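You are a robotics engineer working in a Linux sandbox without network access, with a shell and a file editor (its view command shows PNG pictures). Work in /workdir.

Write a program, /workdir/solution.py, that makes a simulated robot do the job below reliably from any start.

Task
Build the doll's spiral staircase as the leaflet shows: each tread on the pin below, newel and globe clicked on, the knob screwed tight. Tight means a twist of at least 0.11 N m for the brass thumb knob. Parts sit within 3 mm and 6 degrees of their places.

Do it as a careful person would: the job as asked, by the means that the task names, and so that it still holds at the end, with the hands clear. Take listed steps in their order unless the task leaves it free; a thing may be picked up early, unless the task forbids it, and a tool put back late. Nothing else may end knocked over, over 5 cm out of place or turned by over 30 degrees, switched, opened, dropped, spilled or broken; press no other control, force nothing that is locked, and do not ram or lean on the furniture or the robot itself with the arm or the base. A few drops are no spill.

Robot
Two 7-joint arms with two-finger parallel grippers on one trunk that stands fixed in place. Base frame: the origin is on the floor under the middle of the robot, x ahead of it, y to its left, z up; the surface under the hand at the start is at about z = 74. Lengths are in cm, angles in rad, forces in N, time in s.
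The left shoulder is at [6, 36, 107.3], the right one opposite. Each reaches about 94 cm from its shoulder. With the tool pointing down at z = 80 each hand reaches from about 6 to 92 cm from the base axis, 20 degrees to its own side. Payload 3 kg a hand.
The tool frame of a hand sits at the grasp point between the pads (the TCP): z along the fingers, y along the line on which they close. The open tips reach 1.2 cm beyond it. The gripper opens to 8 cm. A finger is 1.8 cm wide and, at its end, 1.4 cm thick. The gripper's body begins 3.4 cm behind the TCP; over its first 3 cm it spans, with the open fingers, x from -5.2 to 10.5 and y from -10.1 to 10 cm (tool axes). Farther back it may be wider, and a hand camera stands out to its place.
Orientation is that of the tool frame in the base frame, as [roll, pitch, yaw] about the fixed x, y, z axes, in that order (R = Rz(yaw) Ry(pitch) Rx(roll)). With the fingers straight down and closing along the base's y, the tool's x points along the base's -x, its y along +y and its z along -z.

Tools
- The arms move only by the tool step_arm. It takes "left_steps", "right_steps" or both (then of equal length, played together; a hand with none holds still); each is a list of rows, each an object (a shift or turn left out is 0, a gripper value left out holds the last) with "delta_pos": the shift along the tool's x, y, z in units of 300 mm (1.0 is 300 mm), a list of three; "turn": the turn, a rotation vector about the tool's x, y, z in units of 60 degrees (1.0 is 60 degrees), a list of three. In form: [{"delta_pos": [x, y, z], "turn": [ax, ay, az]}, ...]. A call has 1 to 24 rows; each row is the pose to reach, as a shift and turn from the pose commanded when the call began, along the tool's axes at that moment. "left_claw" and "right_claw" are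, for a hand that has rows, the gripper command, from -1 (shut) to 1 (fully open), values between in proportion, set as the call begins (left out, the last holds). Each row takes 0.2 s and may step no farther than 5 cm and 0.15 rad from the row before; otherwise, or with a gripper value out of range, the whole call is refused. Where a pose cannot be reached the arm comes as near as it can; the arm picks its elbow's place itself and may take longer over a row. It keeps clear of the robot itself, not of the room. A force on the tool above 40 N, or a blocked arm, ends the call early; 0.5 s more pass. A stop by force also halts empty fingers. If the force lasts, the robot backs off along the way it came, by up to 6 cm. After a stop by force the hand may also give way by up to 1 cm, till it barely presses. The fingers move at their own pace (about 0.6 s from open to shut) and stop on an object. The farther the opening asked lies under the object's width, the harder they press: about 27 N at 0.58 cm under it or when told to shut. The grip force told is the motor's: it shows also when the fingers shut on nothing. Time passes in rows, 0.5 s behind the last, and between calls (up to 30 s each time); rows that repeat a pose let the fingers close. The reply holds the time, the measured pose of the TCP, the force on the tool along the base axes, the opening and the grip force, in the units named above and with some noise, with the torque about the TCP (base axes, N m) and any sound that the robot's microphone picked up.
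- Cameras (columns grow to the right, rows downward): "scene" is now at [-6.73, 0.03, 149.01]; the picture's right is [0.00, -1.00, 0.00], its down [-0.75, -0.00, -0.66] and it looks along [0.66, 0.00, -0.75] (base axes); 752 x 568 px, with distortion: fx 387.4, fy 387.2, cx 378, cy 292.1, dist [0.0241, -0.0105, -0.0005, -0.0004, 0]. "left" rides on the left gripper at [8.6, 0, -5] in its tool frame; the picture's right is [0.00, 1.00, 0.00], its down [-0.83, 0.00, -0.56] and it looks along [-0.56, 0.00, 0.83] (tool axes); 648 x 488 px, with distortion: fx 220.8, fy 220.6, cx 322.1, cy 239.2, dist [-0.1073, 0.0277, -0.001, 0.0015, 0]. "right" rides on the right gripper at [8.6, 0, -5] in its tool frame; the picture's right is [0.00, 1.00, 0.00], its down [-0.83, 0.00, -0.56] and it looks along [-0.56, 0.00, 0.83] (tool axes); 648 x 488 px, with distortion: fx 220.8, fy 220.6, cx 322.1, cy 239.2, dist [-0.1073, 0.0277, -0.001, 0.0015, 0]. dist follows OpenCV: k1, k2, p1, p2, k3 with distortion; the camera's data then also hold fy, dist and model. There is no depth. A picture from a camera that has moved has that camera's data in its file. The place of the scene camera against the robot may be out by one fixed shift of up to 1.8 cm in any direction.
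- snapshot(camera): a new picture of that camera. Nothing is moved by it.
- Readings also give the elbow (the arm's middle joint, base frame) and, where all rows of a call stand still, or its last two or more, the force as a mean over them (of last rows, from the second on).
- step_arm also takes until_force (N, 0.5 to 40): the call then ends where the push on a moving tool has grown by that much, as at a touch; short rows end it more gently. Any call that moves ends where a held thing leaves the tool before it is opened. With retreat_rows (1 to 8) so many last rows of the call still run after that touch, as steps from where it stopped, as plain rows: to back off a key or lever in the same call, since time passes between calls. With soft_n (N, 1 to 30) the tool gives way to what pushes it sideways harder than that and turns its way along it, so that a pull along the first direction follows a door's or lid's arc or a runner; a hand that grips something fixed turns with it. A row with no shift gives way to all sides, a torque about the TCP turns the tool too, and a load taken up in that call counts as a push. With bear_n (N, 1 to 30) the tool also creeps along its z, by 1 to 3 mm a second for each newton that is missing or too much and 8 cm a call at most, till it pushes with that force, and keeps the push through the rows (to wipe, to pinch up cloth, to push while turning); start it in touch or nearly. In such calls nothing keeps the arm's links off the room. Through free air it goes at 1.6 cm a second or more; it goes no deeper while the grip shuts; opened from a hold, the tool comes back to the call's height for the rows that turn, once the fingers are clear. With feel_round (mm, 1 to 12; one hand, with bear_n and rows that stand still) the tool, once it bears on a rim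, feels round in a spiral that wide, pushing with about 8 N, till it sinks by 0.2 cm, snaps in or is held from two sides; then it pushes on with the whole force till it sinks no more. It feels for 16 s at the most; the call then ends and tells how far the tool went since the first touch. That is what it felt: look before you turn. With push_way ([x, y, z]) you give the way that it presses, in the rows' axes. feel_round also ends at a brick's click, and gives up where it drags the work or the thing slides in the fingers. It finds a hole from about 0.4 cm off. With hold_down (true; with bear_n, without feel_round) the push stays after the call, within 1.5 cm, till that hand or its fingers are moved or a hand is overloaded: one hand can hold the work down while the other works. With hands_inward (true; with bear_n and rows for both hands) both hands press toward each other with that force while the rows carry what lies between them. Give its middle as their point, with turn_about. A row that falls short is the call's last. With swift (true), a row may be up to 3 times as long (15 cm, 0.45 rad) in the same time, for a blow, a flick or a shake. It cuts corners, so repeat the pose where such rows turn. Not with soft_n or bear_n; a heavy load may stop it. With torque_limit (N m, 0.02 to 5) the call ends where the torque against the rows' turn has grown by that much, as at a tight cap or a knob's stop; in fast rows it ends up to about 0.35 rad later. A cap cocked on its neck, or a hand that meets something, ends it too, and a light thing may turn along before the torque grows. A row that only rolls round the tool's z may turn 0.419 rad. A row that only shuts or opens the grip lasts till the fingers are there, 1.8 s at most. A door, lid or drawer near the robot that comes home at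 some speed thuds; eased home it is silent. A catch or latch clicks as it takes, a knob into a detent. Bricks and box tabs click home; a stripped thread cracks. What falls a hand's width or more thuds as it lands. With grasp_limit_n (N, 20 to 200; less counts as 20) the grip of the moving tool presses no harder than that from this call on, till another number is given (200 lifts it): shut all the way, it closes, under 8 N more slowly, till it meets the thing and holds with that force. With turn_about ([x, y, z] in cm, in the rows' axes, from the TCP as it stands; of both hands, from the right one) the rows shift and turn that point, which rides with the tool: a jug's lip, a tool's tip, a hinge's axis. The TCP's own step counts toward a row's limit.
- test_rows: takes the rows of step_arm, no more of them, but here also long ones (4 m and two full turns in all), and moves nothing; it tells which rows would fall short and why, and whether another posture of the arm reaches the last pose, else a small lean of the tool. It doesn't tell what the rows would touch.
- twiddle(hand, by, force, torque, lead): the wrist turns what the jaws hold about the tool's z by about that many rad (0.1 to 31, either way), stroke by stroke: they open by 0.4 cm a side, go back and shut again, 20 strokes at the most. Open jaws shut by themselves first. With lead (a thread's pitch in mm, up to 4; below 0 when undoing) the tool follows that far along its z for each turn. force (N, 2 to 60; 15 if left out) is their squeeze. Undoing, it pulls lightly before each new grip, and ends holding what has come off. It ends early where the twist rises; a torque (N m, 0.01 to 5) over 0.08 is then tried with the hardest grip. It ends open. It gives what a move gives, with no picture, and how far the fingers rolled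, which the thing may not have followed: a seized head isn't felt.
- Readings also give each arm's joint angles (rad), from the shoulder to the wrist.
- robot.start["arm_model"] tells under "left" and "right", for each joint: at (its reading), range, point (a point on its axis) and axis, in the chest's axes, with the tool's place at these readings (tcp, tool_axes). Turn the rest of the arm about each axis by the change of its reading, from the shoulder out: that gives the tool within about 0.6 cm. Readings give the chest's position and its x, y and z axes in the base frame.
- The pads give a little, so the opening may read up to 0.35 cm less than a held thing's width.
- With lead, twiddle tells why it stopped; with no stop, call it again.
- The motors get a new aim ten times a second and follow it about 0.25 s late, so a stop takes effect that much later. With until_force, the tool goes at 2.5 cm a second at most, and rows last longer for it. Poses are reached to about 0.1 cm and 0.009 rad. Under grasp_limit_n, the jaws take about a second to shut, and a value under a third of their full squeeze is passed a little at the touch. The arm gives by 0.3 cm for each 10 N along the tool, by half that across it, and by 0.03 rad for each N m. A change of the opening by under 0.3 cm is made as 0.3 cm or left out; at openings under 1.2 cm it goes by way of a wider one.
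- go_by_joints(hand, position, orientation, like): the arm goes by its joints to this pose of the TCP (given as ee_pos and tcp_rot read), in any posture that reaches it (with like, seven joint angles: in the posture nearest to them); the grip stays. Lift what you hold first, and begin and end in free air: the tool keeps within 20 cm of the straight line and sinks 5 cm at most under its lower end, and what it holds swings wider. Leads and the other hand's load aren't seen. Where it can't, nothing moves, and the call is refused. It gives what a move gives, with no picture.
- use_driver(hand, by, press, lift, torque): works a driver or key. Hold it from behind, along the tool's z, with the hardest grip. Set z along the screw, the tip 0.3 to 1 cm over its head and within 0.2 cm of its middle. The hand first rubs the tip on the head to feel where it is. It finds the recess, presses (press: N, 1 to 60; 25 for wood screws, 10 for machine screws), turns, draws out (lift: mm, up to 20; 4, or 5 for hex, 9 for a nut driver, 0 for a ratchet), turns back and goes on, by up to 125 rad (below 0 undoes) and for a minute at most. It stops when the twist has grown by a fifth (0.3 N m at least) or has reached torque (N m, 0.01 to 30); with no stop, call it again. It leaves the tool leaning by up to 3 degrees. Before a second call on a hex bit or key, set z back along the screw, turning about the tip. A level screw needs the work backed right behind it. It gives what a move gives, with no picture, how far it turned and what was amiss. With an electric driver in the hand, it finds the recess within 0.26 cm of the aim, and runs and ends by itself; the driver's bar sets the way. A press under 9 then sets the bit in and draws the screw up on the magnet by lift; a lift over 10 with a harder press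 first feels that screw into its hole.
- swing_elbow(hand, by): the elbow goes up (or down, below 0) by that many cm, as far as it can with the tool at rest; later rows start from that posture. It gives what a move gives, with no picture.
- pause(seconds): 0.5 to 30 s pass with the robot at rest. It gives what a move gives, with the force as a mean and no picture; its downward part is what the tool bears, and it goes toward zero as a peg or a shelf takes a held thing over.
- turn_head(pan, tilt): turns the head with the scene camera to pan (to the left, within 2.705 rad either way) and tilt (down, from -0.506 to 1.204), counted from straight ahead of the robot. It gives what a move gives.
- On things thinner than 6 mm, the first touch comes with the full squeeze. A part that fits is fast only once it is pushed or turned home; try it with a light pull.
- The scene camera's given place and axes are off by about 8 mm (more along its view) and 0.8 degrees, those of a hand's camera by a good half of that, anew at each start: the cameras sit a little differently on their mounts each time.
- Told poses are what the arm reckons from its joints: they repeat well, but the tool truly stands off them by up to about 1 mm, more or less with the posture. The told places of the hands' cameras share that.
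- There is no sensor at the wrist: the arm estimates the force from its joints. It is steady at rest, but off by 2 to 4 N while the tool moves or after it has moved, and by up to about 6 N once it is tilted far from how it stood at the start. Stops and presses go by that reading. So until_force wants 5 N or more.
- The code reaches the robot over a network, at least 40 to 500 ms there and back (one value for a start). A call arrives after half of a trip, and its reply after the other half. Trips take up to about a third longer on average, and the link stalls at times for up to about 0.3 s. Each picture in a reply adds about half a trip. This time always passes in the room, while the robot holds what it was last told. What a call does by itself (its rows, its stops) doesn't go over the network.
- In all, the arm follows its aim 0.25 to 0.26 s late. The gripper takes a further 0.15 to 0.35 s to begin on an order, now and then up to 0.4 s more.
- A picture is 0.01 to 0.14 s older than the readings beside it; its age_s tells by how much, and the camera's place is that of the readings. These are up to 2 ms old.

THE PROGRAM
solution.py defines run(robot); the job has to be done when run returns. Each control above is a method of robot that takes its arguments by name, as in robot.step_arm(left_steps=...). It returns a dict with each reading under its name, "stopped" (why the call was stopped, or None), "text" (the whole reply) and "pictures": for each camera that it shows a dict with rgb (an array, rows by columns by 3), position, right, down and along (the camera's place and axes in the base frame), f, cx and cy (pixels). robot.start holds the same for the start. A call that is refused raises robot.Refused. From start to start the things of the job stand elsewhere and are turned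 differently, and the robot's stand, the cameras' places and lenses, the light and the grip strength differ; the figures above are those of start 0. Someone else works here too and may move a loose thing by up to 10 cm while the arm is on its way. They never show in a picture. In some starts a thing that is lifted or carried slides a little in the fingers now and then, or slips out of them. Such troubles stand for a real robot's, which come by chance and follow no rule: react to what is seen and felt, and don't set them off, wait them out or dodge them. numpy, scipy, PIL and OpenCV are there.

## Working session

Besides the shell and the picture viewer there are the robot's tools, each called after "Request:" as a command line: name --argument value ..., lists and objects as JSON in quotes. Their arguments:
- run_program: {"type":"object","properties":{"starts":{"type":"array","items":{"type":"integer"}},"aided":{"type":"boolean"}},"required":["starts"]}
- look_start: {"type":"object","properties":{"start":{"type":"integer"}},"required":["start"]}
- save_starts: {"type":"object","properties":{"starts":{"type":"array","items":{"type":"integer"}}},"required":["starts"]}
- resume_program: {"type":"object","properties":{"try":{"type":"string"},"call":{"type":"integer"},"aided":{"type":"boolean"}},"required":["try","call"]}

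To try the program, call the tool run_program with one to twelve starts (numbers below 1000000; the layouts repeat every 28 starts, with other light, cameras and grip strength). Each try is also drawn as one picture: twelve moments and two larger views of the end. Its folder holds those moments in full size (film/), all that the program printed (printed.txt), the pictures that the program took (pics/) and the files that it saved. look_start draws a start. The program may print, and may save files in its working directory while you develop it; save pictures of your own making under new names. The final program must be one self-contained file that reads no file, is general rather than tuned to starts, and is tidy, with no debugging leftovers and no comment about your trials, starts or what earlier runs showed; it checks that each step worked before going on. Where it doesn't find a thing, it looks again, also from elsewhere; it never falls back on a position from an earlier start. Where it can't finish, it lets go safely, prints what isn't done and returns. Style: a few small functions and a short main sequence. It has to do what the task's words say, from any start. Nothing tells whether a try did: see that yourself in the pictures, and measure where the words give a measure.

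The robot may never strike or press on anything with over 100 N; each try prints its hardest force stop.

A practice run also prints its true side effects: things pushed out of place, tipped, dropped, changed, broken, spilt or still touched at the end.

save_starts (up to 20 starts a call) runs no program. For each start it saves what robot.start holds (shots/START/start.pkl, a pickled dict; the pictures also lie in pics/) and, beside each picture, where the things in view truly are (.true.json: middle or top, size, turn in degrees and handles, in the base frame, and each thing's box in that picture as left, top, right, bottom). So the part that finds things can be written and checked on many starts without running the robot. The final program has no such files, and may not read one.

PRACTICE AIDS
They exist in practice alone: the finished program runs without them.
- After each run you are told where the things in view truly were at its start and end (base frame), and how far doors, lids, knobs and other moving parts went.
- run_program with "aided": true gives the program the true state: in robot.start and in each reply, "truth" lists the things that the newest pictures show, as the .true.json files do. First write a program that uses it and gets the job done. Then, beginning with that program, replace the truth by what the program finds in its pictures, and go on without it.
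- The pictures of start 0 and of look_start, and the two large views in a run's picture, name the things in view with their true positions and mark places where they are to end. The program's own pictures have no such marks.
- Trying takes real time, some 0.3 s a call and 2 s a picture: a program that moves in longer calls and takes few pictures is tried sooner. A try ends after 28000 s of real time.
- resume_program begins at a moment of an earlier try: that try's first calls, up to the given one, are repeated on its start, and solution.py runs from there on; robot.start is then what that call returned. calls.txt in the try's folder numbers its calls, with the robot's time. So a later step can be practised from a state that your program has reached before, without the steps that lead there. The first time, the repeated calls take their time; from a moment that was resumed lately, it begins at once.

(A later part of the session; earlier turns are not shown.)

```bash
cd /workdir && cat src/p4_models.py src/p5_fit.py
```

```text
# ---------------------------------------------------------------- the parts

# Mean and spread of log(red / green) and log(blue / green) under white light.
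COLOURS = {"wood": ((0.28, -0.53), (0.09, 0.14)), "white": ((0.02, -0.09), (0.08, 0.10)),
           "mahogany": ((0.45, -0.22), (0.18, 0.22)), "clay": ((0.47, -0.36), (0.13, 0.16)),
           "leaf": ((-0.32, -0.50), (0.14, 0.22)), "brass": ((0.27, -1.15), (0.14, 0.40)),
           "yellow": ((0.17, -0.80), (0.09, 0.20)), "shade": ((0.10, -0.20), (0.35, 0.50))}

RISE, STEP_TURN, HOLE_RADIUS, RAIL_RADIUS = 1.5, 30.0, 5.6, 6.94


def lathe(profile, colour, at=(0, 0, 0)):
    """A convex turned piece from its (radius, height) profile."""
    rings = [polar(radius, np.arange(0, 360, 12 if radius > 0.3 else 36), z) for radius, z in profile]
    return np.concatenate(rings) + at, colour


def ball(radius, z, colour, lowest=-80):
    angles = np.radians(np.linspace(lowest, 85, 11))
    return lathe(zip(radius * np.cos(angles), z + radius * np.sin(angles)), colour)


def board(corners, colour="wood"):
    return np.array([(x, y, z) for x, y in corners for z in (0.0, 0.46)]), colour


def rail_height(degrees):
    return 5.75 + RISE * degrees / STEP_TURN


def railing(balusters, joints, height):
    """Balusters and the straight lengths of a handrail, by their angles about the hub."""
    pieces = [lathe([(0.17, 0.46), (0.17, height(a) - 0.15)], "white", polar(RAIL_RADIUS, a)) for a in balusters]
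    for ends in zip(joints, joints[1:]):
        pieces.append((np.array([polar(RAIL_RADIUS + r, a, height(a) + z) for a in ends
                                 for r in (-0.15, 0.15) for z in (-0.18, 0.18)]), "mahogany"))
    return pieces


def hub_and_hole():
    return [lathe([(0.23, 0.46)], "shade", (HOLE_RADIUS, 0, 0)),
            lathe([(0.93, 0), (0.93, RISE)], "white"), lathe([(0.37, RISE)], "shade")]


def thinned(points, spacing):
    return points[np.unique(np.floor(points / spacing), axis=0, return_index=True)[1]]


def filled(corners):
    """Points all over a convex piece."""
    corners = thinned(corners, 0.25)
    shares = np.linspace(0, 1, int(np.ptp(corners, axis=0).max() / 0.4) + 2)[:, None, None, None]
    return thinned(np.r_[corners, (shares * corners + (1 - shares) * corners[:, None]).reshape(-1, 3)], 0.55)


class Model:
    """A part as convex pieces, the lower first, with the origin in the middle of its foot."""

    def __init__(self, name, pieces):
        self.name, self.pieces = name, pieces
        self.points = np.concatenate([corners for corners, _ in pieces])
        self.cloud = np.concatenate([filled(corners) for corners, _ in pieces])
        self.middle = (self.points.min(0) + self.points.max(0)) / 2
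        self.round = np.linalg.norm(self.middle[:2]) < 0.1


BOSS = polar(HOLE_RADIUS, STEP_TURN)
TREAD = Model("tread", [
    board([(0.88, -0.14), (4.9, -0.71), (6.3, -0.68), (6.32, 1.0), (5.75, 2.9), (5.12, 3.84), (0.74, 0.57)]),
    board([(6.0, 0.96), (7.07, 1.08), (6.39, 3.27), (5.4, 2.6)]),
    *hub_and_hole(),
    lathe([(0.29, 0.46), (0.29, 1.25)], "white", BOSS), lathe([(0.29, 1.25), (0.44, RISE)], "white", BOSS),
    lathe([(0.15, RISE), (0.15, 2.2), (0.06, 2.35)], "brass", BOSS),
    *railing((11, 18, 25), (1.3, 15, 28.7), rail_height)])
LANDING = Model("landing", [
    board([(0.88, -0.14), (4.9, -0.71), (6.3, -0.68), (6.32, 1.0), (5.75, 2.9), (2.55, 6.03), (0.36, 0.86)]),
    board([(6.0, 0.96), (7.07, 1.08), (6.65, 2.6), (5.15, 4.95), (3.82, 6.04), (3.3, 5.0)]),
    *hub_and_hole(),
    *railing(range(11, 54, 7), (1.3, 15, 30, 45, 58.7), lambda a: rail_height(min(a, 30)))])
NEWEL = Model("newel", [
    lathe([(0.7, 0), (0.72, 1.25), (0.55, 1.65)], "white"),
    lathe([(0.49, 1.65), (0.61, 3.0), (0.61, 4.6), (0.42, 5.6)], "white"),
    lathe([(0.42, 5.6), (0.66, 5.9), (0.68, 6.3)], "white"),
    lathe([(0.22, 6.3), (0.22, 6.8), (0.13, 7.0)], "brass")])
GLOBE = Model("globe", [ball(0.87, 0.9, "yellow", -66)])
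TOPIARY = Model("topiary", [
    lathe([(0.97, 0), (1.19, 1.7), (1.17, 2.0)], "clay"), ball(1.18, 3.96, "leaf")])
COLLAR = Model("collar", [
    lathe([(0.86, 0), (0.88, 0.25), (0.64, 1.0)], "mahogany"),
    lathe([(0.64, 1.0), (0.88, 1.85), (0.88, 2.0)], "mahogany"), lathe([(0.38, 2.0)], "shade")])
KNOB = Model("knob", [
    lathe([(1.15, 0), (1.23, 1.3), (0.88, 1.68), (0.24, 2.1)], "brass"), lathe([(0.2, 2.1), (0.15, 2.6)], "brass")])

# The base, in the frame of the floor's middle.
ROD_FOOT, NEWEL_FOOT, RING_FOOT = (0.8, 0, 0), (-7.72, 2.6, 0), (7.0, 7.8, 0)
ROD_LENGTH, PIN_LENGTH = 22.25, 0.9
ROD = Model("rod", [lathe([(0.35, 0), (0.35, ROD_LENGTH)], "brass")])
ROD_TIP = Model("rod tip", [lathe([(0.35, -6), (0.35, -0.95)], "brass"), lathe([(0.26, -0.95), (0.26, 0)], "brass")])
PIN = Model("pin", [lathe([(0.24, 0), (0.24, 0.77), (0.1, 0.92)], "brass")])
RING = Model("ring", [lathe([(1.48, 0), (1.48, 0.37)], "brass")])


# ---------------------------------------------------------------- fitting a model to pictures

def likeness(rgb, colour):
    """How much white-balanced pixels look like a colour, from 0 to 1."""
    mean, spread = COLOURS[colour]
    logs = np.log(rgb + 3)
    red, blue = logs[..., 0] - logs[..., 1], logs[..., 2] - logs[..., 1]
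    return np.exp(-0.5 * (((red - mean[0]) / spread[0]) ** 2 + ((blue - mean[1]) / spread[1]) ** 2))


def finger_boxes(opening):
    """Middle and half size, in the tool's frame, of each finger's tip and root."""
    return [box for side in (-1, 1) for box in (((0, side * (opening / 2 + 0.7), 0.1), (0.95, 0.7, 1.1)),
                                                ((0, side * (opening / 2 + 1.8), -2.3), (1.05, 1.2, 1.3)))]


def in_sight(view, points):
    """Which points lie in the picture and are not hidden by the hand that took it."""
    seen = view.inside(view.project(points), 4)
    to_tool = inverse(view.tool)
    eye = carry(to_tool, view.eye)
    slope = 1 / (carry(to_tool, points) - eye + 1e-9)
    for middle, half in finger_boxes(view.opening) + [((0, 0, -13.4), (2.0, 30, 10))]:
        faces = [(np.array(middle) + sign * (np.array(half) + 0.12) - eye) * slope for sign in (-1, 1)]
        enters, leaves = np.minimum(*faces).max(-1), np.maximum(*faces).min(-1)
        seen &= (enters > leaves) | (enters > 1) | (leaves < 0)
    return seen


def outline(view, model, at):
    """Points on the model's visible colour edges, their outward directions and their colours."""
    zoom, spacing = 3, 1.5
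    pixels = [view.project(carry(at, corners)) for corners, _ in model.pieces]
    low = np.concatenate(pixels).min(0) - 3
    size = np.minimum(np.concatenate(pixels).max(0) + 3 - low, 500)
    canvas = np.zeros(np.ceil(size[::-1] * zoom).astype(int), np.uint8)
    points, normals, inks = [], [], []
    order = range(len(pixels)) if carry(inverse(at), view.eye)[2] > 0 else reversed(range(len(pixels)))
    for index in order:
        (corners, colour), flat = model.pieces[index], pixels[index]
        ink = list(COLOURS).index(colour) + 1
        hull = cv2.convexHull(np.float32(flat), returnPoints=False)[:, 0]
        cv2.fillConvexPoly(canvas, np.int32((flat[hull] - low) * zoom * 8), ink, shift=3)
        following = np.roll(hull, -1)
        sides = flat[following] - flat[hull]
        ends = np.cumsum(np.linalg.norm(sides, axis=1))
        along = np.arange(0.5, min(ends[-1], 1500), spacing)
        side = np.searchsorted(ends, along)
        back = ((ends[side] - along) / np.linalg.norm(sides[side], axis=1))[:, None]
        points.append(corners[following[side]] * (1 - back) + corners[hull[side]] * back)
        normals.append(unit(sides[side] @ [[0, -1], [1, 0]]))
        inks.append(np.full(len(side), ink))
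    points, normals, inks = (np.concatenate(a) for a in (points, normals, inks))
    spots = view.project(carry(at, points))

    def ink_at(offset):
        cols, rows = np.rint((spots + offset * normals - low) * zoom).astype(int).T
        return canvas[np.clip(rows, 0, len(canvas) - 1), np.clip(cols, 0, canvas.shape[1] - 1)]

    keep = (ink_at(-0.7) == inks) & (ink_at(0.7) != inks) & (ink_at(1.6) != inks)
    keep &= in_sight(view, carry(at, points))
    return points[keep], normals[keep], inks[keep] - 1


def edges(view, spots, normals, colours, reach):
    """How far out from each spot the edge of its colour lies, in pixels, and how clear it is."""
    offsets = np.arange(-reach - 2, reach + 2.1, 0.5)
    strips = sample(view.smooth, spots[:, None] + offsets[:, None] * normals[:, None])
    tones = strips @ np.float32([[0.25, 0.7, 0.4], [0.25, 0, -0.8], [0.25, -0.7, 0.4]])
    change = np.gradient(tones, 0.5, axis=1)
    slope = np.linalg.norm(change, axis=2) / (0.5 * tones[..., 0] + 25)
    fits, polarity = np.zeros(slope.shape), np.ones(slope.shape)
    for index in np.unique(colours):
        name, rows = list(COLOURS)[index], colours == index
        fits[rows] = likeness(strips[rows], name)
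        if name in ("shade", "mahogany"):
            polarity[rows] = np.where(change[rows, :, 0] > 0, 1, 0.0 if name == "shade" else 0.5)
    middle = slope[:, 4:-4]
    within = np.maximum(fits[:, 2:-6], fits[:, 1:-7])
    score = (middle >= slope[:, 3:-5]) * (middle > slope[:, 5:-3]) * np.tanh(middle / 0.15) * polarity[:, 4:-4]
    score = score * (0.1 + 0.9 * within) * (1 - 0.6 * fits[:, 7:-1] * (colours != list(COLOURS).index("shade"))[:, None])
    best = (score * np.exp(-0.5 * (offsets[4:-4] / reach) ** 2)).argmax(1)
    rows = np.arange(len(spots))
    before, peak, after = (slope[rows, best + 4 + k] for k in (-1, 0, 1))
    fine = np.clip(0.25 * (after - before) / np.maximum(2 * peak - before - after, 1e-6), -0.25, 0.25)
    return offsets[best + 4] + fine, score[rows, best]


def nudged(at, model, change):
    """A pose shifted and turned about the model's middle."""
    middle = carry(at, model.middle)
    axes = turn(change[3:]) @ at[:3, :3]
    return pose(middle + change[:3] - axes @ model.middle, axes)


def fit(views, model, guess, slack=(1.0, 0.3), reaches=(5, 4, 3, 2, 2)):
    """The pose near a guess at which a model's outline suits the views, and how well (0 to 1).

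    `slack` is how far the guess may be off, in cm and rad: one value each, or three.
    """
    stiffness = np.diag(np.concatenate([np.broadcast_to(s, 3) for s in slack]) ** -2.0)
    at, quality = guess, 0.0
    for reach in reaches:
        effects, gaps, weights = [], [], []
        for view in views:
            points, normals, colours = outline(view, model, at)
            if len(points) < 8:
                continue
            spots = view.project(carry(at, points))
            gap, weight = edges(view, spots, normals, colours, reach)
            shifted = [view.project(carry(nudged(at, model, 1e-3 * way), points)) for way in np.eye(6)]
            effects.append(np.sum((shifted - spots) * normals, 2).T * 1e3)
            gaps.append(gap)
            weights.append(weight)
        if not gaps:
            return guess, 0.0
        effect, gap, weight = (np.concatenate(a) for a in (effects, gaps, weights))
        drift = np.r_[carry(at, model.middle) - carry(guess, model.middle), turn_vector(at[:3, :3] @ guess[:3, :3].T)]
        change = np.zeros(6)
        for tolerance in np.geomspace(0.7 * reach, 0.3 * reach, 5):
            trust = weight / (1 + ((gap - effect @ change) / tolerance) ** 2) ** 2 / reach
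            change = np.linalg.solve(effect.T * trust @ effect + stiffness, effect.T * trust @ gap - stiffness @ drift)
        at = nudged(at, model, change)
        quality = np.mean(weight / (1 + (gap - effect @ change) ** 4))
    return at, quality
```

```bash
cd /workdir && cat src/p6_arm.py src/p7_room.py src/p8_plan.py
```

```text
# ---------------------------------------------------------------- arms

DOWN = about("x", 180)[:3, :3]
EASY_POSTURE = np.array([0.0, 0.2, 0.0, 1.9, 0.0, 1.0, 0.0])


def swing_and_twist(axes):
    """Splits a tool's attitude into a lean from straight down and a turn about the vertical."""
    hinge = np.cross(-UP, axes[:, 2])
    swing = unit(hinge) * np.arctan2(np.linalg.norm(hinge), -axes[2, 2])
    return swing, heading(turn(-swing) @ axes)


def eased(length):
    """Shares of a move that is `length` full-speed rows long, with a soft start and stop."""
    count = int(np.ceil(1.6 * length)) + 1
    return (1 - np.cos(np.linspace(0, np.pi, count + 1)[1:])) / 2


def line(start, goal, shares):
    spin = turn_vector(start[:3, :3].T @ goal[:3, :3])
    return [pose(start[:3, 3] + s * (goal[:3, 3] - start[:3, 3]), start[:3, :3] @ turn(s * spin))
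            for s in shares]


def rows_from(start, path):
    steps = [inverse(start) @ goal for goal in path]
    return [{"delta_pos": (step[:3, 3] / 30).tolist(),
             "turn": (turn_vector(step[:3, :3]) / (np.pi / 3)).tolist()} for step in steps]


class Arm:
    """One arm: its readings, its kinematics, its moves and its camera."""

    def __init__(self, robot, hand):
        self.robot, self.hand = robot, hand
        self.mount, self.cast = np.zeros(6), np.ones(3)
        self.side = 1 if hand == "left" else -1
        model = robot.start["arm_model"][hand]
        chest = pose(robot.start["chest position"], np.transpose(robot.start["chest axes"]))
        self.rest, self.limits = np.array(model["at"]), np.array(model["range"])
        self.pivots = carry(chest, model["point"])
        self.hinges = unit(np.array(model["axis"]) @ chest[:3, :3].T)
        self.rest_tool = chest @ pose(model["tcp"], np.transpose(model["tool_axes"]))
        self.read(robot.start)

    def read(self, reply):
        angles = reply[self.hand + "_tcp_rot"]
        self.aim = self.pose = pose(reply[self.hand + "_ee_pos"], Rotation.from_euler("xyz", angles).as_matrix())
        self.joints = np.array(reply[self.hand + "_joint angles"])
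        self.force = np.array(reply[self.hand + "_force"])
        self.opening = reply[self.hand + "_grip_width"]
        return reply

    def forward(self, joints):
        """Tool poses, and the places and axes of the joints, for rows of joint angles."""
        frame = np.tile(np.eye(4), (len(joints), 1, 1))
        pivots, hinges = [], []
        for pivot, hinge, angle in zip(self.pivots, self.hinges, (joints - self.rest).T):
            pivots.append(frame[:, :3, :3] @ pivot + frame[:, :3, 3])
            hinges.append(frame[:, :3, :3] @ hinge)
            step = np.tile(np.eye(4), (len(joints), 1, 1))
            step[:, :3, :3] = turn(angle[:, None] * hinge)
            step[:, :3, 3] = pivot - step[:, :3, :3] @ pivot
            frame = frame @ step
        return frame @ self.rest_tool, np.stack(pivots, 1), np.stack(hinges, 1)

    def postures(self, goals):
        """Elbow-up joint angles for tool poses, the joints' places, and the reach to spare in cm."""
        goals = np.reshape(goals, (-1, 4, 4))
        joints = np.tile(EASY_POSTURE, (len(goals), 1))
        towards = goals[:, :3, 3] - 20 * goals[:, :3, 2] - self.pivots[0]
        joints[:, 0] = joints[:, 2] = np.arctan2(towards[:, 1], towards[:, 0]) * self.hinges[0, 2] / 2
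        for _ in range(25):
            tools, pivots, hinges = self.forward(joints)
            error = np.c_[goals[:, :3, 3] - tools[:, :3, 3], 30 * np.cross(tools[:, :3, 2], goals[:, :3, 2])]
            pointing = hinges - (hinges @ tools[:, :3, 2:3]) * tools[:, None, :3, 2]
            effect = np.concatenate([np.cross(hinges, tools[:, None, :3, 3] - pivots), 30 * pointing], 2)
            effect = effect[:, :6]
            push = np.linalg.solve(effect.transpose(0, 2, 1) @ effect + 4 * np.eye(6), error[..., None])
            step = (effect @ push)[..., 0]
            joints[:, :6] += step / np.maximum(1, 2 * np.abs(step).max(1, keepdims=True))
            joints = np.clip(joints, *self.limits.T)
            joints[:, 3] = np.maximum(joints[:, 3], 0.5)
        tools, pivots, hinges = self.forward(joints)
        roll = np.arctan2(np.sum(np.cross(tools[:, :3, 0], goals[:, :3, 0]) * hinges[:, 6], 1),
                          np.sum(tools[:, :3, 0] * goals[:, :3, 0], 1))
        middle = self.limits[6].mean()
        joints[:, 6] = middle + np.radians(wrap(np.degrees(roll - middle)))
        stretch = np.linalg.norm(self.pivots[3] - self.pivots[0]) + np.linalg.norm(self.pivots[4] - self.pivots[3])
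        spare = stretch - np.linalg.norm(pivots[:, 4] - pivots[:, 0], axis=1) - np.linalg.norm(error, axis=1)
        to_limit = np.minimum(joints - self.limits[:, 0], self.limits[:, 1] - joints).min(1)
        return joints, pivots, np.minimum.reduce([spare, 15 * (to_limit - 0.1), 15 * (joints[:, 5] - 0.2)])

    def sweep(self, start, goal, count=None):
        """A straight path on which the wrist rolls the way that its joint allows."""
        (swing, twist), (end_swing, end_twist) = swing_and_twist(start[:3, :3]), swing_and_twist(goal[:3, :3])
        joints = self.postures([start, goal])[0]
        roll = self.side * np.degrees(np.diff(joints[:, 6] - joints[:, 0])[0])
        roll += wrap(end_twist - twist - roll)
        angle = abs(np.radians(roll)) + np.linalg.norm(end_swing - swing)
        shares = np.linspace(0, 1, count + 1)[1:] if count else eased(max(apart(start, goal)[0] / 4.8, angle / 0.145))
        return [pose(start[:3, 3] + s * (goal[:3, 3] - start[:3, 3]),
                     turn(swing + s * (end_swing - swing)) @ about("z", twist + s * roll)[:3, :3] @ DOWN)
                for s in shares]

    def follow(self, path, opening=None, **options):
        """Runs through a path; the last reply tells if it was stopped."""
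        if opening is not None:
            options[self.hand + "_claw"] = float(np.clip(opening / 4 - 1, -1, 1))
        for first in range(0, len(path), 24):
            chunk = path[first:first + 24]
            reply = self.read(self.robot.step_arm(**{self.hand + "_steps": rows_from(self.aim, chunk)}, **options))
            distance, angle = apart(self.pose, chunk[-1])
            if reply["stopped"] or distance > 1.0:
                break
            if distance < 0.15 and angle < 0.8:
                self.aim = line(chunk[-1], self.pose, [0.25])[0]
        return reply

    def glide(self, goal, pace=4.5, **options):
        """Moves straight, by at most `pace` cm a row."""
        distance, angle = apart(self.pose, goal)
        return self.follow(line(self.aim, goal, eased(max(distance / pace, angle / 8))) + [goal], **options)

    def grip(self, opening):
        return self.follow([self.aim], opening)

    def view(self):
        reply = self.robot.snapshot(camera=self.hand)
        view = View(reply["pictures"][self.hand], self.hand, self.pose, self.opening)
        return view.correct(self.mount).balance(self.cast)




# ---------------------------------------------------------------- room to move

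TABLE_Z, MAT_HEIGHT = 74.0, 0.9
MAT = np.array([(-21.2, -38.8), (10.1, 38.8)])
# Middle and half size, in the tool's frame, of the gripper's body, its camera and the wrist.
BODY = [((0, 0, -7.2), (2.0, 10.2, 3.8)), ((0, 0, -9.5), (3.2, 10.2, 1.5)), ((-4.0, 0, -6.6), (1.3, 1.6, 1.8)),
        ((6.4, 0, -6.8), (4.4, 2.0, 2.2)), ((0, 0, -20), (4.6, 4.6, 9)), ((0, -6.5, -14), (3.5, 3.2, 3))]
LINK_RADIUS = 7.0


class Thing:
    """A part, and where it is thought to be."""

    def __init__(self, model, at, placed=False):
        self.model, self.pose, self.placed = model, at, placed

    @property
    def cloud(self):
        return carry(self.pose, self.model.cloud)

    @property
    def middle(self):
        return carry(self.pose, self.model.middle)


def box_corners(boxes):
    signs = np.array(list(itertools.product((-1, 1), repeat=3)))
    return np.concatenate([np.array(middle) + signs * half for middle, half in boxes])


def box_gaps(tools, boxes, points):
    """For each tool pose, the least distance between boxes that ride on it and some points."""
    middles, halves = np.float32(boxes).transpose(1, 0, 2)
    gaps = []
    for at in tools:
        local = np.float32((points - at[:3, 3]) @ at[:3, :3])
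        local = local[(np.abs(local[:, :2]).max(1) < 14) & (local[:, 2] < 5), None]
        outside = np.maximum(np.abs(local - middles) - halves, 0)
        gaps.append(np.sqrt(np.einsum("ijk,ijk->ij", outside, outside).min(initial=9)))
    return np.array(gaps)


def ride(tools, points):
    """Points of the tool's frame, for each of several tool poses."""
    return points @ tools[:, :3, :3].transpose(0, 2, 1) + tools[:, None, :3, 3]


class Room:
    """The robot, the base of the staircase and the parts around it."""

    def __init__(self, robot):
        self.robot = robot
        self.arms = [Arm(robot, hand) for hand in HANDS]
        self.floor, self.things = None, []

    def on_floor(self, point):
        return self.floor @ shift(*point)

    def level(self, points):
        """The height of the table, the mat or the floor under some points."""
        flat = carry(inverse(self.floor), points)[..., :2]
        on_mat = np.all((flat > MAT[0]) & (flat < MAT[1]), -1)
        below = np.where(chequer(flat) != 0, 0, FLOOR_HEIGHT - MAT_HEIGHT * on_mat)
        return self.floor[2, 3] - below

    def wall_gaps(self, points):
        """How far points are from the leaflet behind the floor, the back shelf and the side wall."""
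        x, y, z = np.moveaxis(carry(inverse(self.floor), points), -1, 0)
        leaflet = np.maximum.reduce([(12.5 + 0.42 * z - x) * 0.92, np.abs(y) - 26, z - 27.5])
        return np.minimum.reduce([leaflet, 32 - x, y + 68])

    def obstacles(self, arm, skip):
        """Points on the rod, the floor's rim, the other hand and all parts but one."""
        other = self.arms[arm.side > 0]
        along = np.linspace(-4, 4, 25)
        rim = np.array([point for a in along for b in (-4, 4) for point in ((a, b, 0), (b, a, 0))]) * [*SQUARE, 0]
        clouds = [carry(self.floor, rim), carry(self.on_floor(ROD_FOOT), ROD.cloud),
                  carry(other.pose, box_corners(BODY))]
        return np.concatenate(clouds + [thing.cloud for thing in self.things if thing is not skip])

    def margins(self, arm, tools, opening, thing=None, held=None):
        """The gap round the arm and its reach to spare at tool poses; `thing` may be `held`."""
        tools, fingers = np.array(tools), finger_boxes(opening)
        points = self.obstacles(arm, thing)
        _, pivots, spare = arm.postures(tools)
        links = np.concatenate([np.linspace(pivots[:, 3], pivots[:, 4], 7, axis=1), pivots[:, 6:]], 1)
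        tips, body = ride(tools, box_corners(fingers)), ride(tools, box_corners(BODY))
        tree = cKDTree(points)
        gaps = [box_gaps(tools, BODY + fingers, points),
                8 * (tips[..., 2] - self.level(tips) - 0.05).min(1), (body[..., 2] - self.level(body)).min(1),
                self.wall_gaps(np.concatenate([tips, body], 1)).min(1),
                np.minimum(self.wall_gaps(links), tree.query(links, distance_upper_bound=12)[0]).min(1) - LINK_RADIUS]
        if held is not None:
            load = ride(tools @ held, thing.model.cloud)
            gaps += [self.wall_gaps(load).min(1), tree.query(load, distance_upper_bound=4)[0].min(1)]
        elif thing is not None:
            gaps.append(3 * box_gaps(tools, BODY + fingers, thing.cloud))
        return np.minimum.reduce(gaps), spare

    def routes(self, arm, goal, lowest):
        """Ways up, across and down to a goal, the low and direct ones first."""
        start, home = arm.pose, arm.pivots[0] + [40, 0, 0]
        for height in np.arange(max(min(start[2, 3], goal[2, 3]), lowest), TABLE_Z + 46, 4):
            for pull in (0, 0.2, 0.6):
                tops = [moved(end, pull * (home - end[:3, 3]) * [1, 1, 0] + max(height - end[2, 3], 0) * UP)
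                        for end in (start, goal)]
                yield [start, *tops, goal]

    def travel(self, arm, goal, thing=None, held=None):
        """Takes the hand to a goal by a way that is clear of everything."""
        hanging = 3.0 if held is None else 1 - carry(goal @ held, thing.model.cloud)[:, 2].min() + goal[2, 3]
        end_gaps = self.margins(arm, [arm.pose, goal], arm.opening, thing, held)[0]
        needed = [min(2.0, 0.7 * gap) for gap in (end_gaps[0], 9, end_gaps[1])]
        direct = [[arm.pose, arm.pose, goal, goal]] if apart(arm.pose, goal)[0] < 13 else []
        for corners in itertools.chain(direct, self.routes(arm, goal, TABLE_Z + 10 + hanging)):
            legs = [(a, b, gap) for a, b, gap in zip(corners, corners[1:], needed) if max(apart(a, b)) > 0.01]
            if all(self.is_clear(arm, *leg, thing, held) for leg in legs):
                reply = arm.follow([step for a, b, _ in legs for step in arm.sweep(a, b)] + [goal])
                if reply["stopped"] or apart(arm.pose, goal)[0] > 0.5 or apart(arm.pose, goal)[1] > 3:
                    raise Trouble(f"the {arm.hand} arm fell short on its way ({reply['stopped']})")
                return
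        raise Trouble(f"no clear way for the {arm.hand} arm")

    def is_clear(self, arm, start, end, gap, thing, held):
        distance, angle = apart(start, end)
        path = arm.sweep(start, end, int(distance / 2.5 + angle / 12) + 2)
        gaps, spare = self.margins(arm, path, arm.opening, thing, held)
        return gaps.min() >= gap and spare.min() > 0

    def park(self, arm):
        """Takes a hand out of the way, to its own side."""
        middle = self.floor[1, 3]
        goal = tool((38, middle + 44 * arm.side, TABLE_Z + 32), 180)
        if apart(arm.pose, goal)[0] > 1:
            self.travel(arm, goal)


# ---------------------------------------------------------------- choosing a grasp

LOOK_HEIGHT = 7.0


class Grasp:
    """Where the tool sits on a part, how wide the part is there, and how unwelcome that hold is."""

    def __init__(self, kind, site, tilt, back, width, cost):
        self.pose = site @ tool((0, 0, 0), 0, tilt) @ shift(z=-back)
        self.kind, self.tilt, self.width, self.cost = kind, tilt, width, cost
        self.opening = width + 1.7


def rail_grasps(degrees):
    site = about("z", degrees) @ shift(RAIL_RADIUS - 0.05, 0, rail_height(min(degrees, 30)) - 0.1)
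    return [Grasp("rail", site @ about("z", facing), tilt, 0.0, 0.36, abs(tilt - 35) / 150)
            for facing in (-90, 90) for tilt in (-30, -15, 0, 15, 30, 45, 55, 65)]


def hub_grasps(degrees):
    return [Grasp("hub", about("z", degrees + facing) @ shift(z=1.0), tilt, 0.65, 1.84, 0.8)
            for facing in (0, 180) for tilt in range(-60, 61, 20)]


def waist_grasps(height, width, backs):
    return [Grasp("waist", shift(z=height), tilt, back, width, abs(tilt) / 50 + back / 2)
            for tilt in range(-90, 91, 15) for back in backs]


GRASPS = {TREAD: rail_grasps(22.5) + hub_grasps(15),
          LANDING: rail_grasps(22.5) + rail_grasps(37.5) + hub_grasps(30),
          TOPIARY: waist_grasps(2.9, 2.36, (0, 0.7)), NEWEL: waist_grasps(4.1, 1.22, (0, 0.8)),
          GLOBE: waist_grasps(0.9, 1.74, (0.5, 0.8)), COLLAR: waist_grasps(1.0, 1.76, (0.4, 0.55, 0.8)),
          KNOB: waist_grasps(0.85, 2.42, (0.55, 0.8))}


def way_out(at):
    """The direction between up and back in which open fingers slide off a part."""
    return unit(UP - at[2, 1] * at[:3, 1] - 0.5 * at[:3, 2])


def ease(room, arm, thing, grasp, at, detours=()):
    """How roomy a grasp is on a part at a pose, and that pose, turned as suits best if the part is round.

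    The hand must also be free when it is shifted by each of the `detours`.
    """
    options = at @ np.array([about("z", angle) for angle in range(0, 360, 15 if thing.model.round else 360)])
    tools = options @ grasp.pose
    others = copy.copy(room)
    others.things = [other for other in room.things if other is not thing]
    stages = [[moved(t, rise * way_out(t)) for t in tools] for rise in (0, 3, LOOK_HEIGHT)]
    stages += [[moved(t, detour) for t in tools] for detour in detours]
    margins = others.margins(arm, np.concatenate(stages), grasp.opening, Thing(thing.model, at))
    gap, spare = (margin.reshape(len(stages), -1).min(0) for margin in margins)
    score = np.minimum(gap, 1.5) + np.minimum(spare, 6) / 6 + 0.05 * np.minimum(gap, 3) + 0.01 * np.minimum(spare, 15)
    score[(gap < 0.35) | (spare < 0.5)] = -np.inf
    return score.max(), options[score.argmax()]


class Plan:
    """One arm taking one part from its start to a target."""

    def __init__(self, score, arm, thing, grasp, start, target):
        self.score, self.arm, self.thing, self.grasp = score, arm, thing, grasp
        self.start, self.target = start, target


class Place:
    """Somewhere to put a part, and the grasps with which the arms can do that."""

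    def __init__(self, room, model, at, allowed=lambda grasp: True, detours=()):
        self.room, self.model, self.pose, self.detours = room, model, at, detours
        self.grasps = sorted(filter(allowed, GRASPS[model]), key=lambda grasp: grasp.cost)
        self.known = {}

    def plan(self, things):
        """The roomiest way to bring one of some like parts here, if there is any."""
        best = None
        for grasp, arm in itertools.product(self.grasps, self.room.arms):
            if best and best.score > 2.5 - grasp.cost:
                break
            if (grasp, arm) not in self.known:
                self.known[grasp, arm] = ease(self.room, arm, things[0], grasp, self.pose, self.detours)
            at_target, target = self.known[grasp, arm]
            for thing in things if np.isfinite(at_target) else []:
                at_start, start = ease(self.room, arm, thing, grasp, thing.pose)
                score = 0.8 * min(at_start, at_target) + 0.1 * (at_start + at_target) - grasp.cost
                if score > (best.score if best else -np.inf):
                    best = Plan(score, arm, thing, grasp, start, target)
        return best


def free_spots(room):
    """Places on the mat for a part's middle, well apart, the emptiest first."""
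    spots = carry(room.floor, [(x, y, MAT_HEIGHT - FLOOR_HEIGHT) for x in (-15.5, -11, -6, 0) for y in range(-30, 31, 3)
                               if x < -15 or abs(y) > 17])
    taken = np.concatenate([carry(room.on_floor(ROD_FOOT), ROD.cloud)] + [thing.cloud for thing in room.things])
    space = cKDTree(taken[:, :2]).query(spots[:, :2])[0]
    chosen = []
    for index in np.argsort(-np.minimum(space, 13) + 0.03 * np.abs(spots[:, 1] - room.floor[1, 3])):
        if space[index] > 5.5 and all(np.linalg.norm(spots[index] - spot) > 10 for spot in chosen):
            chosen.append(spots[index])
    return chosen


def plan_stopover(room, things, place):
    """A way to stand one of some like parts on the mat so that it can go on from there to its place."""
    model, onward = place.model, []
    for spot in free_spots(room)[:4]:
        for angle in range(0, 360, 360 if model.round else 45):
            at = pose(spot) @ about("z", angle) @ shift(*-model.middle[:2])
            plan = place.plan([Thing(model, at)])
            onward += [plan] if plan else []
    best = None
    for plan in sorted(onward, key=lambda plan: -plan.score)[:8]:
        first = Place(room, model, plan.thing.pose).plan(things)
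        if first:
            first.score = min(first.score + 0.5, plan.score)
            best = first if best is None or first.score > best.score else best
        if best and best.score >= plan.score:
            break
    return best
```

```bash
cd /workdir && cat /tmp/t9.py; echo ------; cat dev/build.py dev/devhooks.py dev/x_exp.py dev/x1.py dev/x2.py dev/sol.py dev/data.py dev/cases.py dev/notes.py dev/mont.py
```

```text
import sys;sys.path.insert(0,'/workdir/dev')
from data import *
class R: pass
def mkroom(s):
    r=R();r.start=pickle.load(open(f'/workdir/shots/{s}/start.pkl','rb'));room=Room(r)
    T={}
    for f in glob.glob(f'/workdir/shots/{s}/pics/*.true.json'):
        for t in json.load(open(f))['things']: T[(t['name'],tuple(t['centre']))]=t
    T=[t for t in T.values() if t['name'] in MODELS]
    c=spot_floor(View(r.start['pictures']['scene']),74)[1][:3,3]
    room.floor=shift(55.4+5*round((c[0]-55.4)/5),7+5*round((c[1]-7)/5),76.4)
    room.things=[Thing(MODELS[t['name']],true_pose(t)) for t in T]
    for t in room.things: t.pose[2,3]=room.level(t.cloud[t.model.cloud[:,2]<.1]).max()
    for a in room.arms:a.pose=tool((38,room.floor[1,3]+44*a.side,106),180)
    return room
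def show(p): return f'{p.score:.1f}{p.arm.hand[0]}{p.grasp.tilt}'+('h' if p.grasp.kind=='hub' else '') if p else 'NONE'
def do(room,place,name):
    th=[t for t in room.things if t.model is place.model and not t.placed]
    if not th: return ''
    p=place.plan(th);o=name+':'
    if not p or p.score<.9:
        q=plan_stopover(room,th,place)
        if q and (not p or q.score>p.score+.3):
            q.thing.pose=q.target;o+='('+show(q)+')';p=place.plan([q.thing])
    t=p.thing if p else th[0];t.pose=place.pose;t.placed=True
    return o+show(p)
if __name__=='__main__':
  for s in map(int,sys.argv[1:]):
    room=mkroom(s);t0=time.time();out=[];rod=room.on_floor(ROD_FOOT)
    up=lambda g:abs(g.tilt)<=30
    out.append(do(room,Place(room,TOPIARY,room.on_floor(RING_FOOT),up),'top'))
    out.append(do(room,Place(room,NEWEL,room.on_floor(NEWEL_FOOT),up),'new'))
    room.things.append(Thing(GLOBE,room.on_floor(NEWEL_FOOT)@shift(z=6.3),True))
    for k in range(12):
        seat=rod@shift(z=1.5*k)@about('z',180+30*k);rise=ROD_LENGTH-1.5*k;F=(seat@about('z',22))[:3,:3]
        det=[z*UP for z in np.linspace(0,rise+1,int(rise/4)+2)[1:]]+[F@(2.2,y,rise-1.5) for y in (-3,3)]
        out.append(do(room,Place(room,TREAD if k<11 else LANDING,seat,lambda g:g.kind=='rail',det),str(k)))
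    out.append(do(room,Place(room,COLLAR,rod@shift(z=18),lambda g:True,[5*UP]),'col'))
    out.append(do(room,Place(room,KNOB,rod@shift(z=20),lambda g:g.tilt==0,[3*UP]),'knob'))
    print(s,room.floor[:2,3],' '.join(out),round(time.time()-t0),flush=True)
------
import glob,sys
def source(*extra):
    s=''.join(open(f).read() for f in sorted(glob.glob('/workdir/src/p*.py')))
    for e in extra: s+='\n\n'+open(e if e.startswith('/') else '/workdir/dev/'+e).read()
    return s
if __name__=='__main__':
    s=source(*sys.argv[1:]).rstrip()+'\n';compile(s,'solution','exec')
    open('/workdir/solution.py','w').write(s)
import pickle,time,os
LOG=[];ROOM=[None]
np.set_printoptions(precision=3,suppress=True,linewidth=170)
def _dump(v): return dict(rgb=np.uint8(v.rgb),hand=v.hand,tool=v.tool,opening=v.opening,focus=v.focus,centre=v.centre,dist=v.dist,camera=v.camera,told=v.told,cast=v.cast)
_bal=View.balance
def _balance(self,cast): self.cast=cast;return _bal(self,cast)
View.balance=_balance
NOTE=[0]
def note(tag,views,model,at,quality,**more):
    NOTE[0]+=1
    pickle.dump(dict(tag=tag,views=[_dump(v) for v in views],model=model.name,at=at,quality=quality,**more),open(f'note{NOTE[0]:03d}.pkl','wb'))
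    print(f'[{NOTE[0]}] {tag} {model.name} at {at[:3,3]} rv {np.degrees(turn_vector(at[:3,:3]))} q {quality:.2f}',more or '')
class Spy:
    def __init__(s,robot): s._r=robot;s.start=robot.start;s.Refused=robot.Refused;s.calls=0;s.time=robot.start.get('time_s');s.truth={};s.last=None
    def __getattr__(s,name):
        f=getattr(s._r,name)
        def g(**k):
            s.calls+=1;r=f(**k);s.time=r.get('time_s',s.time);s.last=r
            for t in r.get('truth') or []: s.truth[(t['name'],tuple(t['centre']))]=t
            if r.get('stopped'): print('   STOP',s.calls,name,r['stopped'][:70])
            snd=[l for l in r['text'].split('\n') if 'sound' in l.lower() or 'heard' in l.lower()]
            if snd: print('   SOUND',s.calls,snd)
            return r
        return g
MODELS={m.name:m for m in (TREAD,LANDING,NEWEL,GLOBE,TOPIARY,COLLAR,KNOB)}
def save_state(room,**more):
    r=room.robot
    st=dict(floor=room.floor,arms=[(a.mount,a.cast) for a in room.arms],things=[(t.model.name,t.pose,t.placed) for t in room.things],calls=r.calls,model=r.start['arm_model'],more=more,note=NOTE[0])
    os.makedirs('/workdir/states',exist_ok=True)
    pickle.dump(st,open('/workdir/states/%.2f.pkl'%r.time,'wb'));print('STATE call',r.calls,'time',r.time)
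def load_state(robot):
    t=robot.start['time_s'];f='/workdir/states/%.2f.pkl'%t
    if t==0 or not os.path.exists(f): return None,None
    st=pickle.load(open(f,'rb'));robot.start=dict(robot.start,arm_model=st['model']);robot.calls=st['calls'];NOTE[0]=st['note']
    room=Room(robot);room.floor=st['floor']
    for a,(m,c) in zip(room.arms,st['arms']): a.mount,a.cast=m,c
    room.things=[Thing(MODELS[n],p,pl) for n,p,pl in st['things']]
    return room,st['more']
CAMERA=np.array([8.6,0,-5.])
def camera_pose(eye,facing,tilt):
    t=tool((0,0,0),facing,tilt); t[:3,3]=np.array(eye)-t[:3,:3]@CAMERA; return t
TM={'stair tread':TREAD,'wide landing':LANDING,'wooden collar':COLLAR,'tiny bay topiary':TOPIARY,'brass thumb knob':KNOB,'newel post':NEWEL}
def true_pose(t):
    c={'stair tread':(3.08,1.45,3.75),'wide landing':(3.08,2.55,3.8)}.get(t['name'],(0,0,t['size'][2]/2))
    return pose(t['centre'])@about('z',t['yaw'])@shift(*(-np.array(c)))
def setup(robot):
    room=Room(robot)
    sc,room.floor=max((spot_floor(View(p),74) for p in robot.start['pictures'].values()),key=lambda e:e[0])
    c=room.floor[:3,3];views=[]
    for a in room.arms:
        g=a.pose.copy();g[2,3]=max(g[2,3],105);a.glide(g);room.park(a)
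    for a in room.arms:
        s=a.side
        for eye,f,t in [((-24,32,34),180,5),((-10,32,33),180,0),((-10,15,33),180,0),((-18,0,33),180,25),((-24,2,25),180,-25),((-18,4,21),170,0),((-2,17,21),95,5),((-6,18,33),110,30)]:
            room.travel(a,camera_pose(c+np.array(eye)*[1,s,1],f*s,t));views.append(a.view())
        room.park(a)
    room.floor,m=calibrate(views,74);print(room.floor[:3,3],heading(room.floor),m)
    for a in room.arms:
        a.mount=m[a.hand];a.cast=colour_cast([v for v in views if v.hand==a.hand],room.floor)
    for v in views: v.balance(room.arms[v.hand=='right'].cast)
    for t in robot.truth.values():
        if t['name'] in TM:
            md=TM[t['name']];at,q=fit(views,md,true_pose(t),(.3,FIXED if md.round else .2));room.things.append(Thing(md,at))
    room.things.append(Thing(GLOBE,fit(views,GLOBE,shift(44.1,27.7,74.9),(.3,FIXED))[0]))
    grip(room.arms[0],8);save_state(room)
    return room
def inhand(arm,views,thing,held,tag):
    vs=[v.from_tool() for v in views]
    h,q=fit(vs,thing.model,held,(.5,.15));w=arm.pose@h
    note(tag,vs,thing.model,h,q,world=w[:3,3],lean=np.degrees(turn_vector(w[:3,:3]@about('z',-heading(w))[:3,:3]))[:2],heading=round(heading(w),2))
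    return h
def err(arm,goal):
    d=inverse(goal)@arm.pose
    return f'dpos {arm.pose[:3,3]-goal[:3,3]} drot {np.degrees(turn_vector(arm.pose[:3,:3]@goal[:3,:3].T))} F {arm.force}'
def inhand(arm,views,thing,held,tag):
    vs=[v.from_tool() for v in views]
    h,q=fit(vs,thing.model,held,(.5,.15));w=arm.pose@h
    note(tag,vs,thing.model,h,q,world=w[:3,3],lean=np.degrees(turn_vector(w[:3,:3]@about('z',-heading(w))[:3,:3])),heading=round(heading(w),2))
    return h
def run(robot):
    robot=Spy(robot);room,more=load_state(robot)
    if room is None: room=setup(robot)
    for k in range(2):
        seat=room.on_floor(ROD_FOOT)@shift(z=1.5*k)@about('z',180+30*k)
        plan=best_plan(room,[t for t in room.things if t.model is TREAD and not t.placed],seat,ROD_LENGTH+1.5-1.5*k)
        arm,thing=plan.arm,plan.thing;print(arm.hand,plan.grasp.tilt,thing.pose[:3,3])
        held=take(room,plan);print('grip',arm.opening,robot.last[arm.hand+'_grasp_force'],'held',held[:3,3],np.degrees(turn_vector(held[:3,:3])))
        held=inhand(arm,[arm.view()],thing,held,'lifted')
        tip=room.on_floor(ROD_FOOT)@shift(z=ROD_LENGTH)
        over=moved(seat,(tip[2,3]+1.5-seat[2,3])*UP)
        views=[]
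        for dy in (3,-3):
            room.travel(arm,over@about('z',15)@shift(y=dy)@about('z',-15)@inverse(held),thing,held);views.append(arm.view())
            inhand(arm,views[-1:],thing,held,'side')
        held=inhand(arm,views,thing,held,'both')
        t2,q=fit(views,ROD_TIP,tip,(.3,FIXED));note('tip',views,ROD_TIP,t2,q,d=t2[:3,3]-tip[:3,3])
        seat=moved(seat,(t2[:3,3]-tip[:3,3])*[1,1,0])
        def at(z): return moved(seat,(z-seat[2,3])*UP)@inverse(held)
        g=at(t2[2,3]+.6);arm.glide(g,1);print(err(arm,g))
        for i in range(3): arm.follow([g,g]);print(err(arm,g))
        inhand(arm,[arm.view()],thing,held,'over')
        g=at(t2[2,3]-.6);arm.glide(g,.4);print(err(arm,g))
        inhand(arm,[arm.view()],thing,held,'in1')
        g=at(t2[2,3]-3);arm.glide(g,.4);print(err(arm,g))
        inhand(arm,[arm.view()],thing,held,'in2')
        g=at(seat[2,3]+1.3);arm.glide(g,1.5,until_force=10);print(err(arm,g))
        inhand(arm,[arm.view()],thing,held,'low')
        g=at(seat[2,3]+0.05);arm.glide(g,.3,until_force=10);print(err(arm,g))
        inhand(arm,[arm.view()],thing,held,'seat')
        grip(arm,2.0);g=arm.pose;arm.glide(moved(g,3*way_out(g)),1);v=[arm.view()]
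        thing.pose,q=fit(v,TREAD,seat,(.3,.1));note('placed',v,TREAD,thing.pose,q,d=thing.pose[:3,3]-seat[:3,3],dh=heading(inverse(seat)@thing.pose));thing.placed=True
        thing.pose=seat
        arm.glide(moved(arm.pose,4*way_out(g)));room.park(arm);save_state(room)
def run(robot):
    robot=Spy(robot);room,more=load_state(robot)
    for k in range(2):
        seat=room.on_floor(ROD_FOOT)@shift(z=1.5*k)@about('z',180+30*k)
        plan=best_plan(room,[t for t in room.things if t.model is TREAD and not t.placed],seat,ROD_LENGTH+1.5-1.5*k)
        arm,thing=plan.arm,plan.thing;print(arm.hand,plan.grasp.tilt,thing.pose[:3,3])
        held=take(room,plan);print('grip',arm.opening,'held',held[:3,3],np.degrees(turn_vector(held[:3,:3])))
        tip=room.on_floor(ROD_FOOT)@shift(z=ROD_LENGTH)
        over=moved(seat,(tip[2,3]-1.5-seat[2,3])*UP);F=(seat@about('z',22))[:3,:3]
        views=[]
        room.travel(arm,moved(over,F@[2.2,3,0])@inverse(held),thing,held);views.append(arm.view())
        arm.glide(moved(over,F@[2.2,-3,0])@inverse(held));views.append(arm.view())
        for v in views: inhand(arm,[v],thing,held,'side')
        held=inhand(arm,views,thing,held,'both')
        t2,q=fit(views,ROD_TIP,tip,(.3,FIXED));note('tip',views,ROD_TIP,t2,q,d=t2[:3,3]-tip[:3,3])
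        seat=moved(seat,(t2[:3,3]-tip[:3,3])*[1,1,0])
        def at(z,o=(0,0)): return moved(seat,(z-seat[2,3])*UP+F@[*o,0])@inverse(held)
        def off(): return ((arm.pose@held)[:3,3]-t2[:3,3])@F
        arm.glide(moved(arm.pose,2.5*UP))
        for o in [(0,0),(.1,0),(-.1,0),(0,.1),(0,-.1),(.2,0),(-.2,0),(0,.2),(0,-.2),(0,0)]:
            g=at(t2[2,3]+.5,o);arm.glide(g,1);arm.follow([g,g]);a=off()
            r=arm.glide(moved(arm.pose,-4.5*UP),.4,until_force=6)
            print(o,'from',a,'to',off(),'F',arm.force@F,'STOPPED' if r['stopped'] else '')
            if r['stopped']: inhand(arm,[arm.view()],thing,held,'stuck')
            arm.glide(moved(arm.pose,(t2[2,3]+.5-(arm.pose@held)[2,3])*UP),.6)
            if r['stopped']: held=inhand(arm,[arm.view()],thing,held,'after')
        g=at(t2[2,3]+.5);arm.glide(g,1);arm.follow([g,g])
        g=at(seat[2,3]+0.05);arm.glide(g,.5,until_force=8)
        inhand(arm,[arm.view()],thing,held,'seat')
        grip(arm,2.0);g=arm.pose;arm.glide(moved(g,3*way_out(g)),1)
        thing.pose=seat;thing.placed=True
        arm.glide(moved(arm.pose,4*way_out(g)));room.park(arm)
from build import source
open('/tmp/_sol_src.py','w').write(source())
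exec(compile(source(),'/tmp/_sol_src.py','exec'))
import pickle,json,time,glob,sys
from mont import mont
np.set_printoptions(precision=3,suppress=True,linewidth=170)
from sol import *
import os
def survey(path):
    cache=path+'/cal.pkl'
    out,oj=pickle.load(open(path+'/survey.pkl','rb'))
    views=[View(o['pic'],o['hand'],o['tool']) for o in out]
    if os.path.exists(cache): floor,m=pickle.load(open(cache,'rb'))
    else:
        floor,m=calibrate(views,74);pickle.dump((floor,m),open(cache,'wb'))
    T={}
    for v,o in zip(views,out):
        v.correct(m[v.hand]);v.name=o['name']
        for t in o['truth'] or []: T[(t['name'],tuple(t['centre']))]=t
    return views,floor,list(T.values()),oj
MODELS={'stair tread':TREAD,'wide landing':LANDING,'wooden collar':COLLAR,'tiny bay topiary':TOPIARY,'brass thumb knob':KNOB,'newel post':NEWEL}
def true_pose(t):
    c={'stair tread':(3.08,1.45,3.75),'wide landing':(3.08,2.55,3.8)}.get(t['name'],(0,0,t['size'][2]/2))
    return pose(t['centre'])@about('z',t['yaw'])@shift(*(-np.array(c)))
def balanced(views,floor):
    for h in HANDS:
        vs=[v for v in views if v.hand==h]
        if vs:
            c=colour_cast(vs,floor)
            for v in vs:v.balance(c)
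    return views
def start0():
    X=np.load('/workdir/dev/cal_start0.npy');V={}
    for run in ('005_start0','006_start0'):
        for n,p in pickle.load(open(f'/workdir/runs/{run}/pics.pkl','rb')).items():
            if n[0]=='h':continue
            h=p.get('hand') or ('left' if n[0]=='d' else 'right')
            v=View(p,h);A=np.c_[[0,1,0],[-.8264,0,-.563],[-.563,0,.8264]]
            v.tool=v.told@inverse(pose((8.55,0,-5.03),A));v.name=n
            V[n]=v.correct(X[6:12] if h=='right' else X[12:18])
    cache='/workdir/dev/cal_s0.pkl'
    if not os.path.exists(cache): pickle.dump(calibrate(list(V.values()),74),open(cache,'wb'))
    floor,m=pickle.load(open(cache,'rb'))
    for v in V.values(): v.correct(m[v.hand])
    balanced([v for n,v in V.items() if n[0] in 'rl'],floor)
    for h,k in (('left','l0'),('right','r0')):
        c=colour_cast([v for n,v in V.items() if n[0]==h[0]],floor)
        for v in V.values():
            if v.hand==h:v.balance(c)
    return V,floor
PAL=dict(wood=(255,0,255),white=(255,0,0),mahogany=(0,255,0),clay=(0,255,0),leaf=(255,255,0),brass=(0,0,255),yellow=(0,0,255),shade=(0,255,255))
def overlay(v,model,at,size=480,found=False,pad=8):
    px=v.project(carry(at,model.points));c=(px.min(0)+px.max(0))/2;h=(px.max(0)-px.min(0)).max()/2+pad
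    s=size/(2*h);M=np.array([[s,0,size/2-s*c[0]],[0,s,size/2-s*c[1]]])
    im=cv2.warpAffine(np.clip(v.rgb,0,255).astype(np.uint8),M,(size,size),flags=cv2.INTER_CUBIC)
    P,N,Cc=outline(v,model,at)
    if len(P):
        sp=v.project(carry(at,P))
        if found:
            g,w=edges(v,sp,N,Cc,2)
            for q,ww in zip(sp+g[:,None]*N,w):
                if ww>.25:cv2.circle(im,tuple(np.int32((M@[*q,1])*8)),8,(255,255,255),-1,cv2.LINE_AA,3)
        for q,k in zip(sp,Cc): cv2.circle(im,tuple(np.int32((M@[*q,1])*8)),8,PAL[list(COLOURS)[k]],-1,cv2.LINE_AA,3)
    return im[::-1,::-1]
from tune import *
def datasets():
    V,floor=start0();T=json.load(open('/workdir/shots/0/pics/000_scene.true.json'))['things']
    yield 0,[v for n,v in V.items() if n not in('d2','d3')],floor,T
    for s in (3,5,10,14,17,21):
        views,floor,T,_=survey(f'/workdir/runs/008_start{s}');yield s,balanced(views,floor),floor,T
DS=list(datasets())
def cases_for(name,m,d=24,least=3,skip=()):
    out=[]
    for s,V,floor,T in DS:
        for t in T:
            if t['name']==name and t['tilt']==0 and (s,t['centre'][0]) not in skip:
                at=true_pose(t);vs=near(V,at,m,d)
                if len(vs)>=least:
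                    at,q=fit(vs,m,at,((.5,.5,.2),(1e-4,1e-4,.1)));out.append([vs,at]);at_q[id(vs)]=(s,t,q)
    return out
at_q={}
def show(cases,m,n=12,size=400,cols=4):
    al=sorted([(np.linalg.norm(v.eye-carry(at,m.middle)),i,v.name,v,at) for i,(vs,at) in enumerate(cases) for v in vs],key=lambda e:e[0])[:n]
    return [overlay(v,m,at,size,pad=5) for _,_,_,v,at in al]
import sys;sys.path.insert(0,'/workdir/dev')
from data import *
ALL={m.name:m for m in globals().copy().values() if isinstance(m,Model)}
def mkview(d):
    v=View.__new__(View);v.__dict__.update(d);v.rgb=np.float32(d['rgb']);return v.balance(d['cast'])
def load(run,n):
    N=pickle.load(open(glob.glob(f'/workdir/runs/{run}*')[0]+f'/note{n:03d}.pkl','rb'));N['views']=[mkview(d) for d in N['views']];return N
if __name__=='__main__':
    ims=[];L=[];full='-f' in sys.argv;a=[x for x in sys.argv[1:] if x[0]!='-'];size=320 if '-s' in sys.argv else 400
    for n in a[1:]:
        for n in (range(int(n.split(':')[0]),int(n.split(':')[1])+1) if ':' in n else [int(n)]):
            N=load(a[0],n)
            for v in N['views']:
                if full:
                    im=np.uint8(v.rgb).copy();P=outline(v,ALL[N['model']],N['at'])[0]
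                    for q in v.project(carry(N['at'],P))[::3]: im[np.clip(int(q[1]+.5),0,487),np.clip(int(q[0]+.5),0,647)]=(0,255,0)
                    ims.append(im[::-1,::-1][70:])
                else: ims.append(overlay(v,ALL[N['model']],N['at'],size))
                L.append(f"{n} {N['tag']}")
    mont(ims,min(len(ims),3 if full else (6 if size==320 else 5)),labels=L)
import pickle,sys,cv2,numpy as np
def mont(ims,cols,out='/tmp/a.png',labels=None):
    h=max(i.shape[0] for i in ims);w=max(i.shape[1] for i in ims);rows=(len(ims)+cols-1)//cols
    W=np.zeros((rows*h,cols*w,3),np.uint8)
    for k,i in enumerate(ims):
        i=np.ascontiguousarray(i).copy()
        if labels: cv2.putText(i,str(labels[k]),(4,18),0,.6,(255,0,0),2)
        W[k//cols*h:k//cols*h+i.shape[0],k%cols*w:k%cols*w+i.shape[1]]=i
    cv2.imwrite(out,W[...,::-1])
if __name__=='__main__':
    P=pickle.load(open(sys.argv[1],'rb'));N=sys.argv[2:]
    mont([P[n]['rgb'][::-1,::-1] for n in N],3,labels=N)
```

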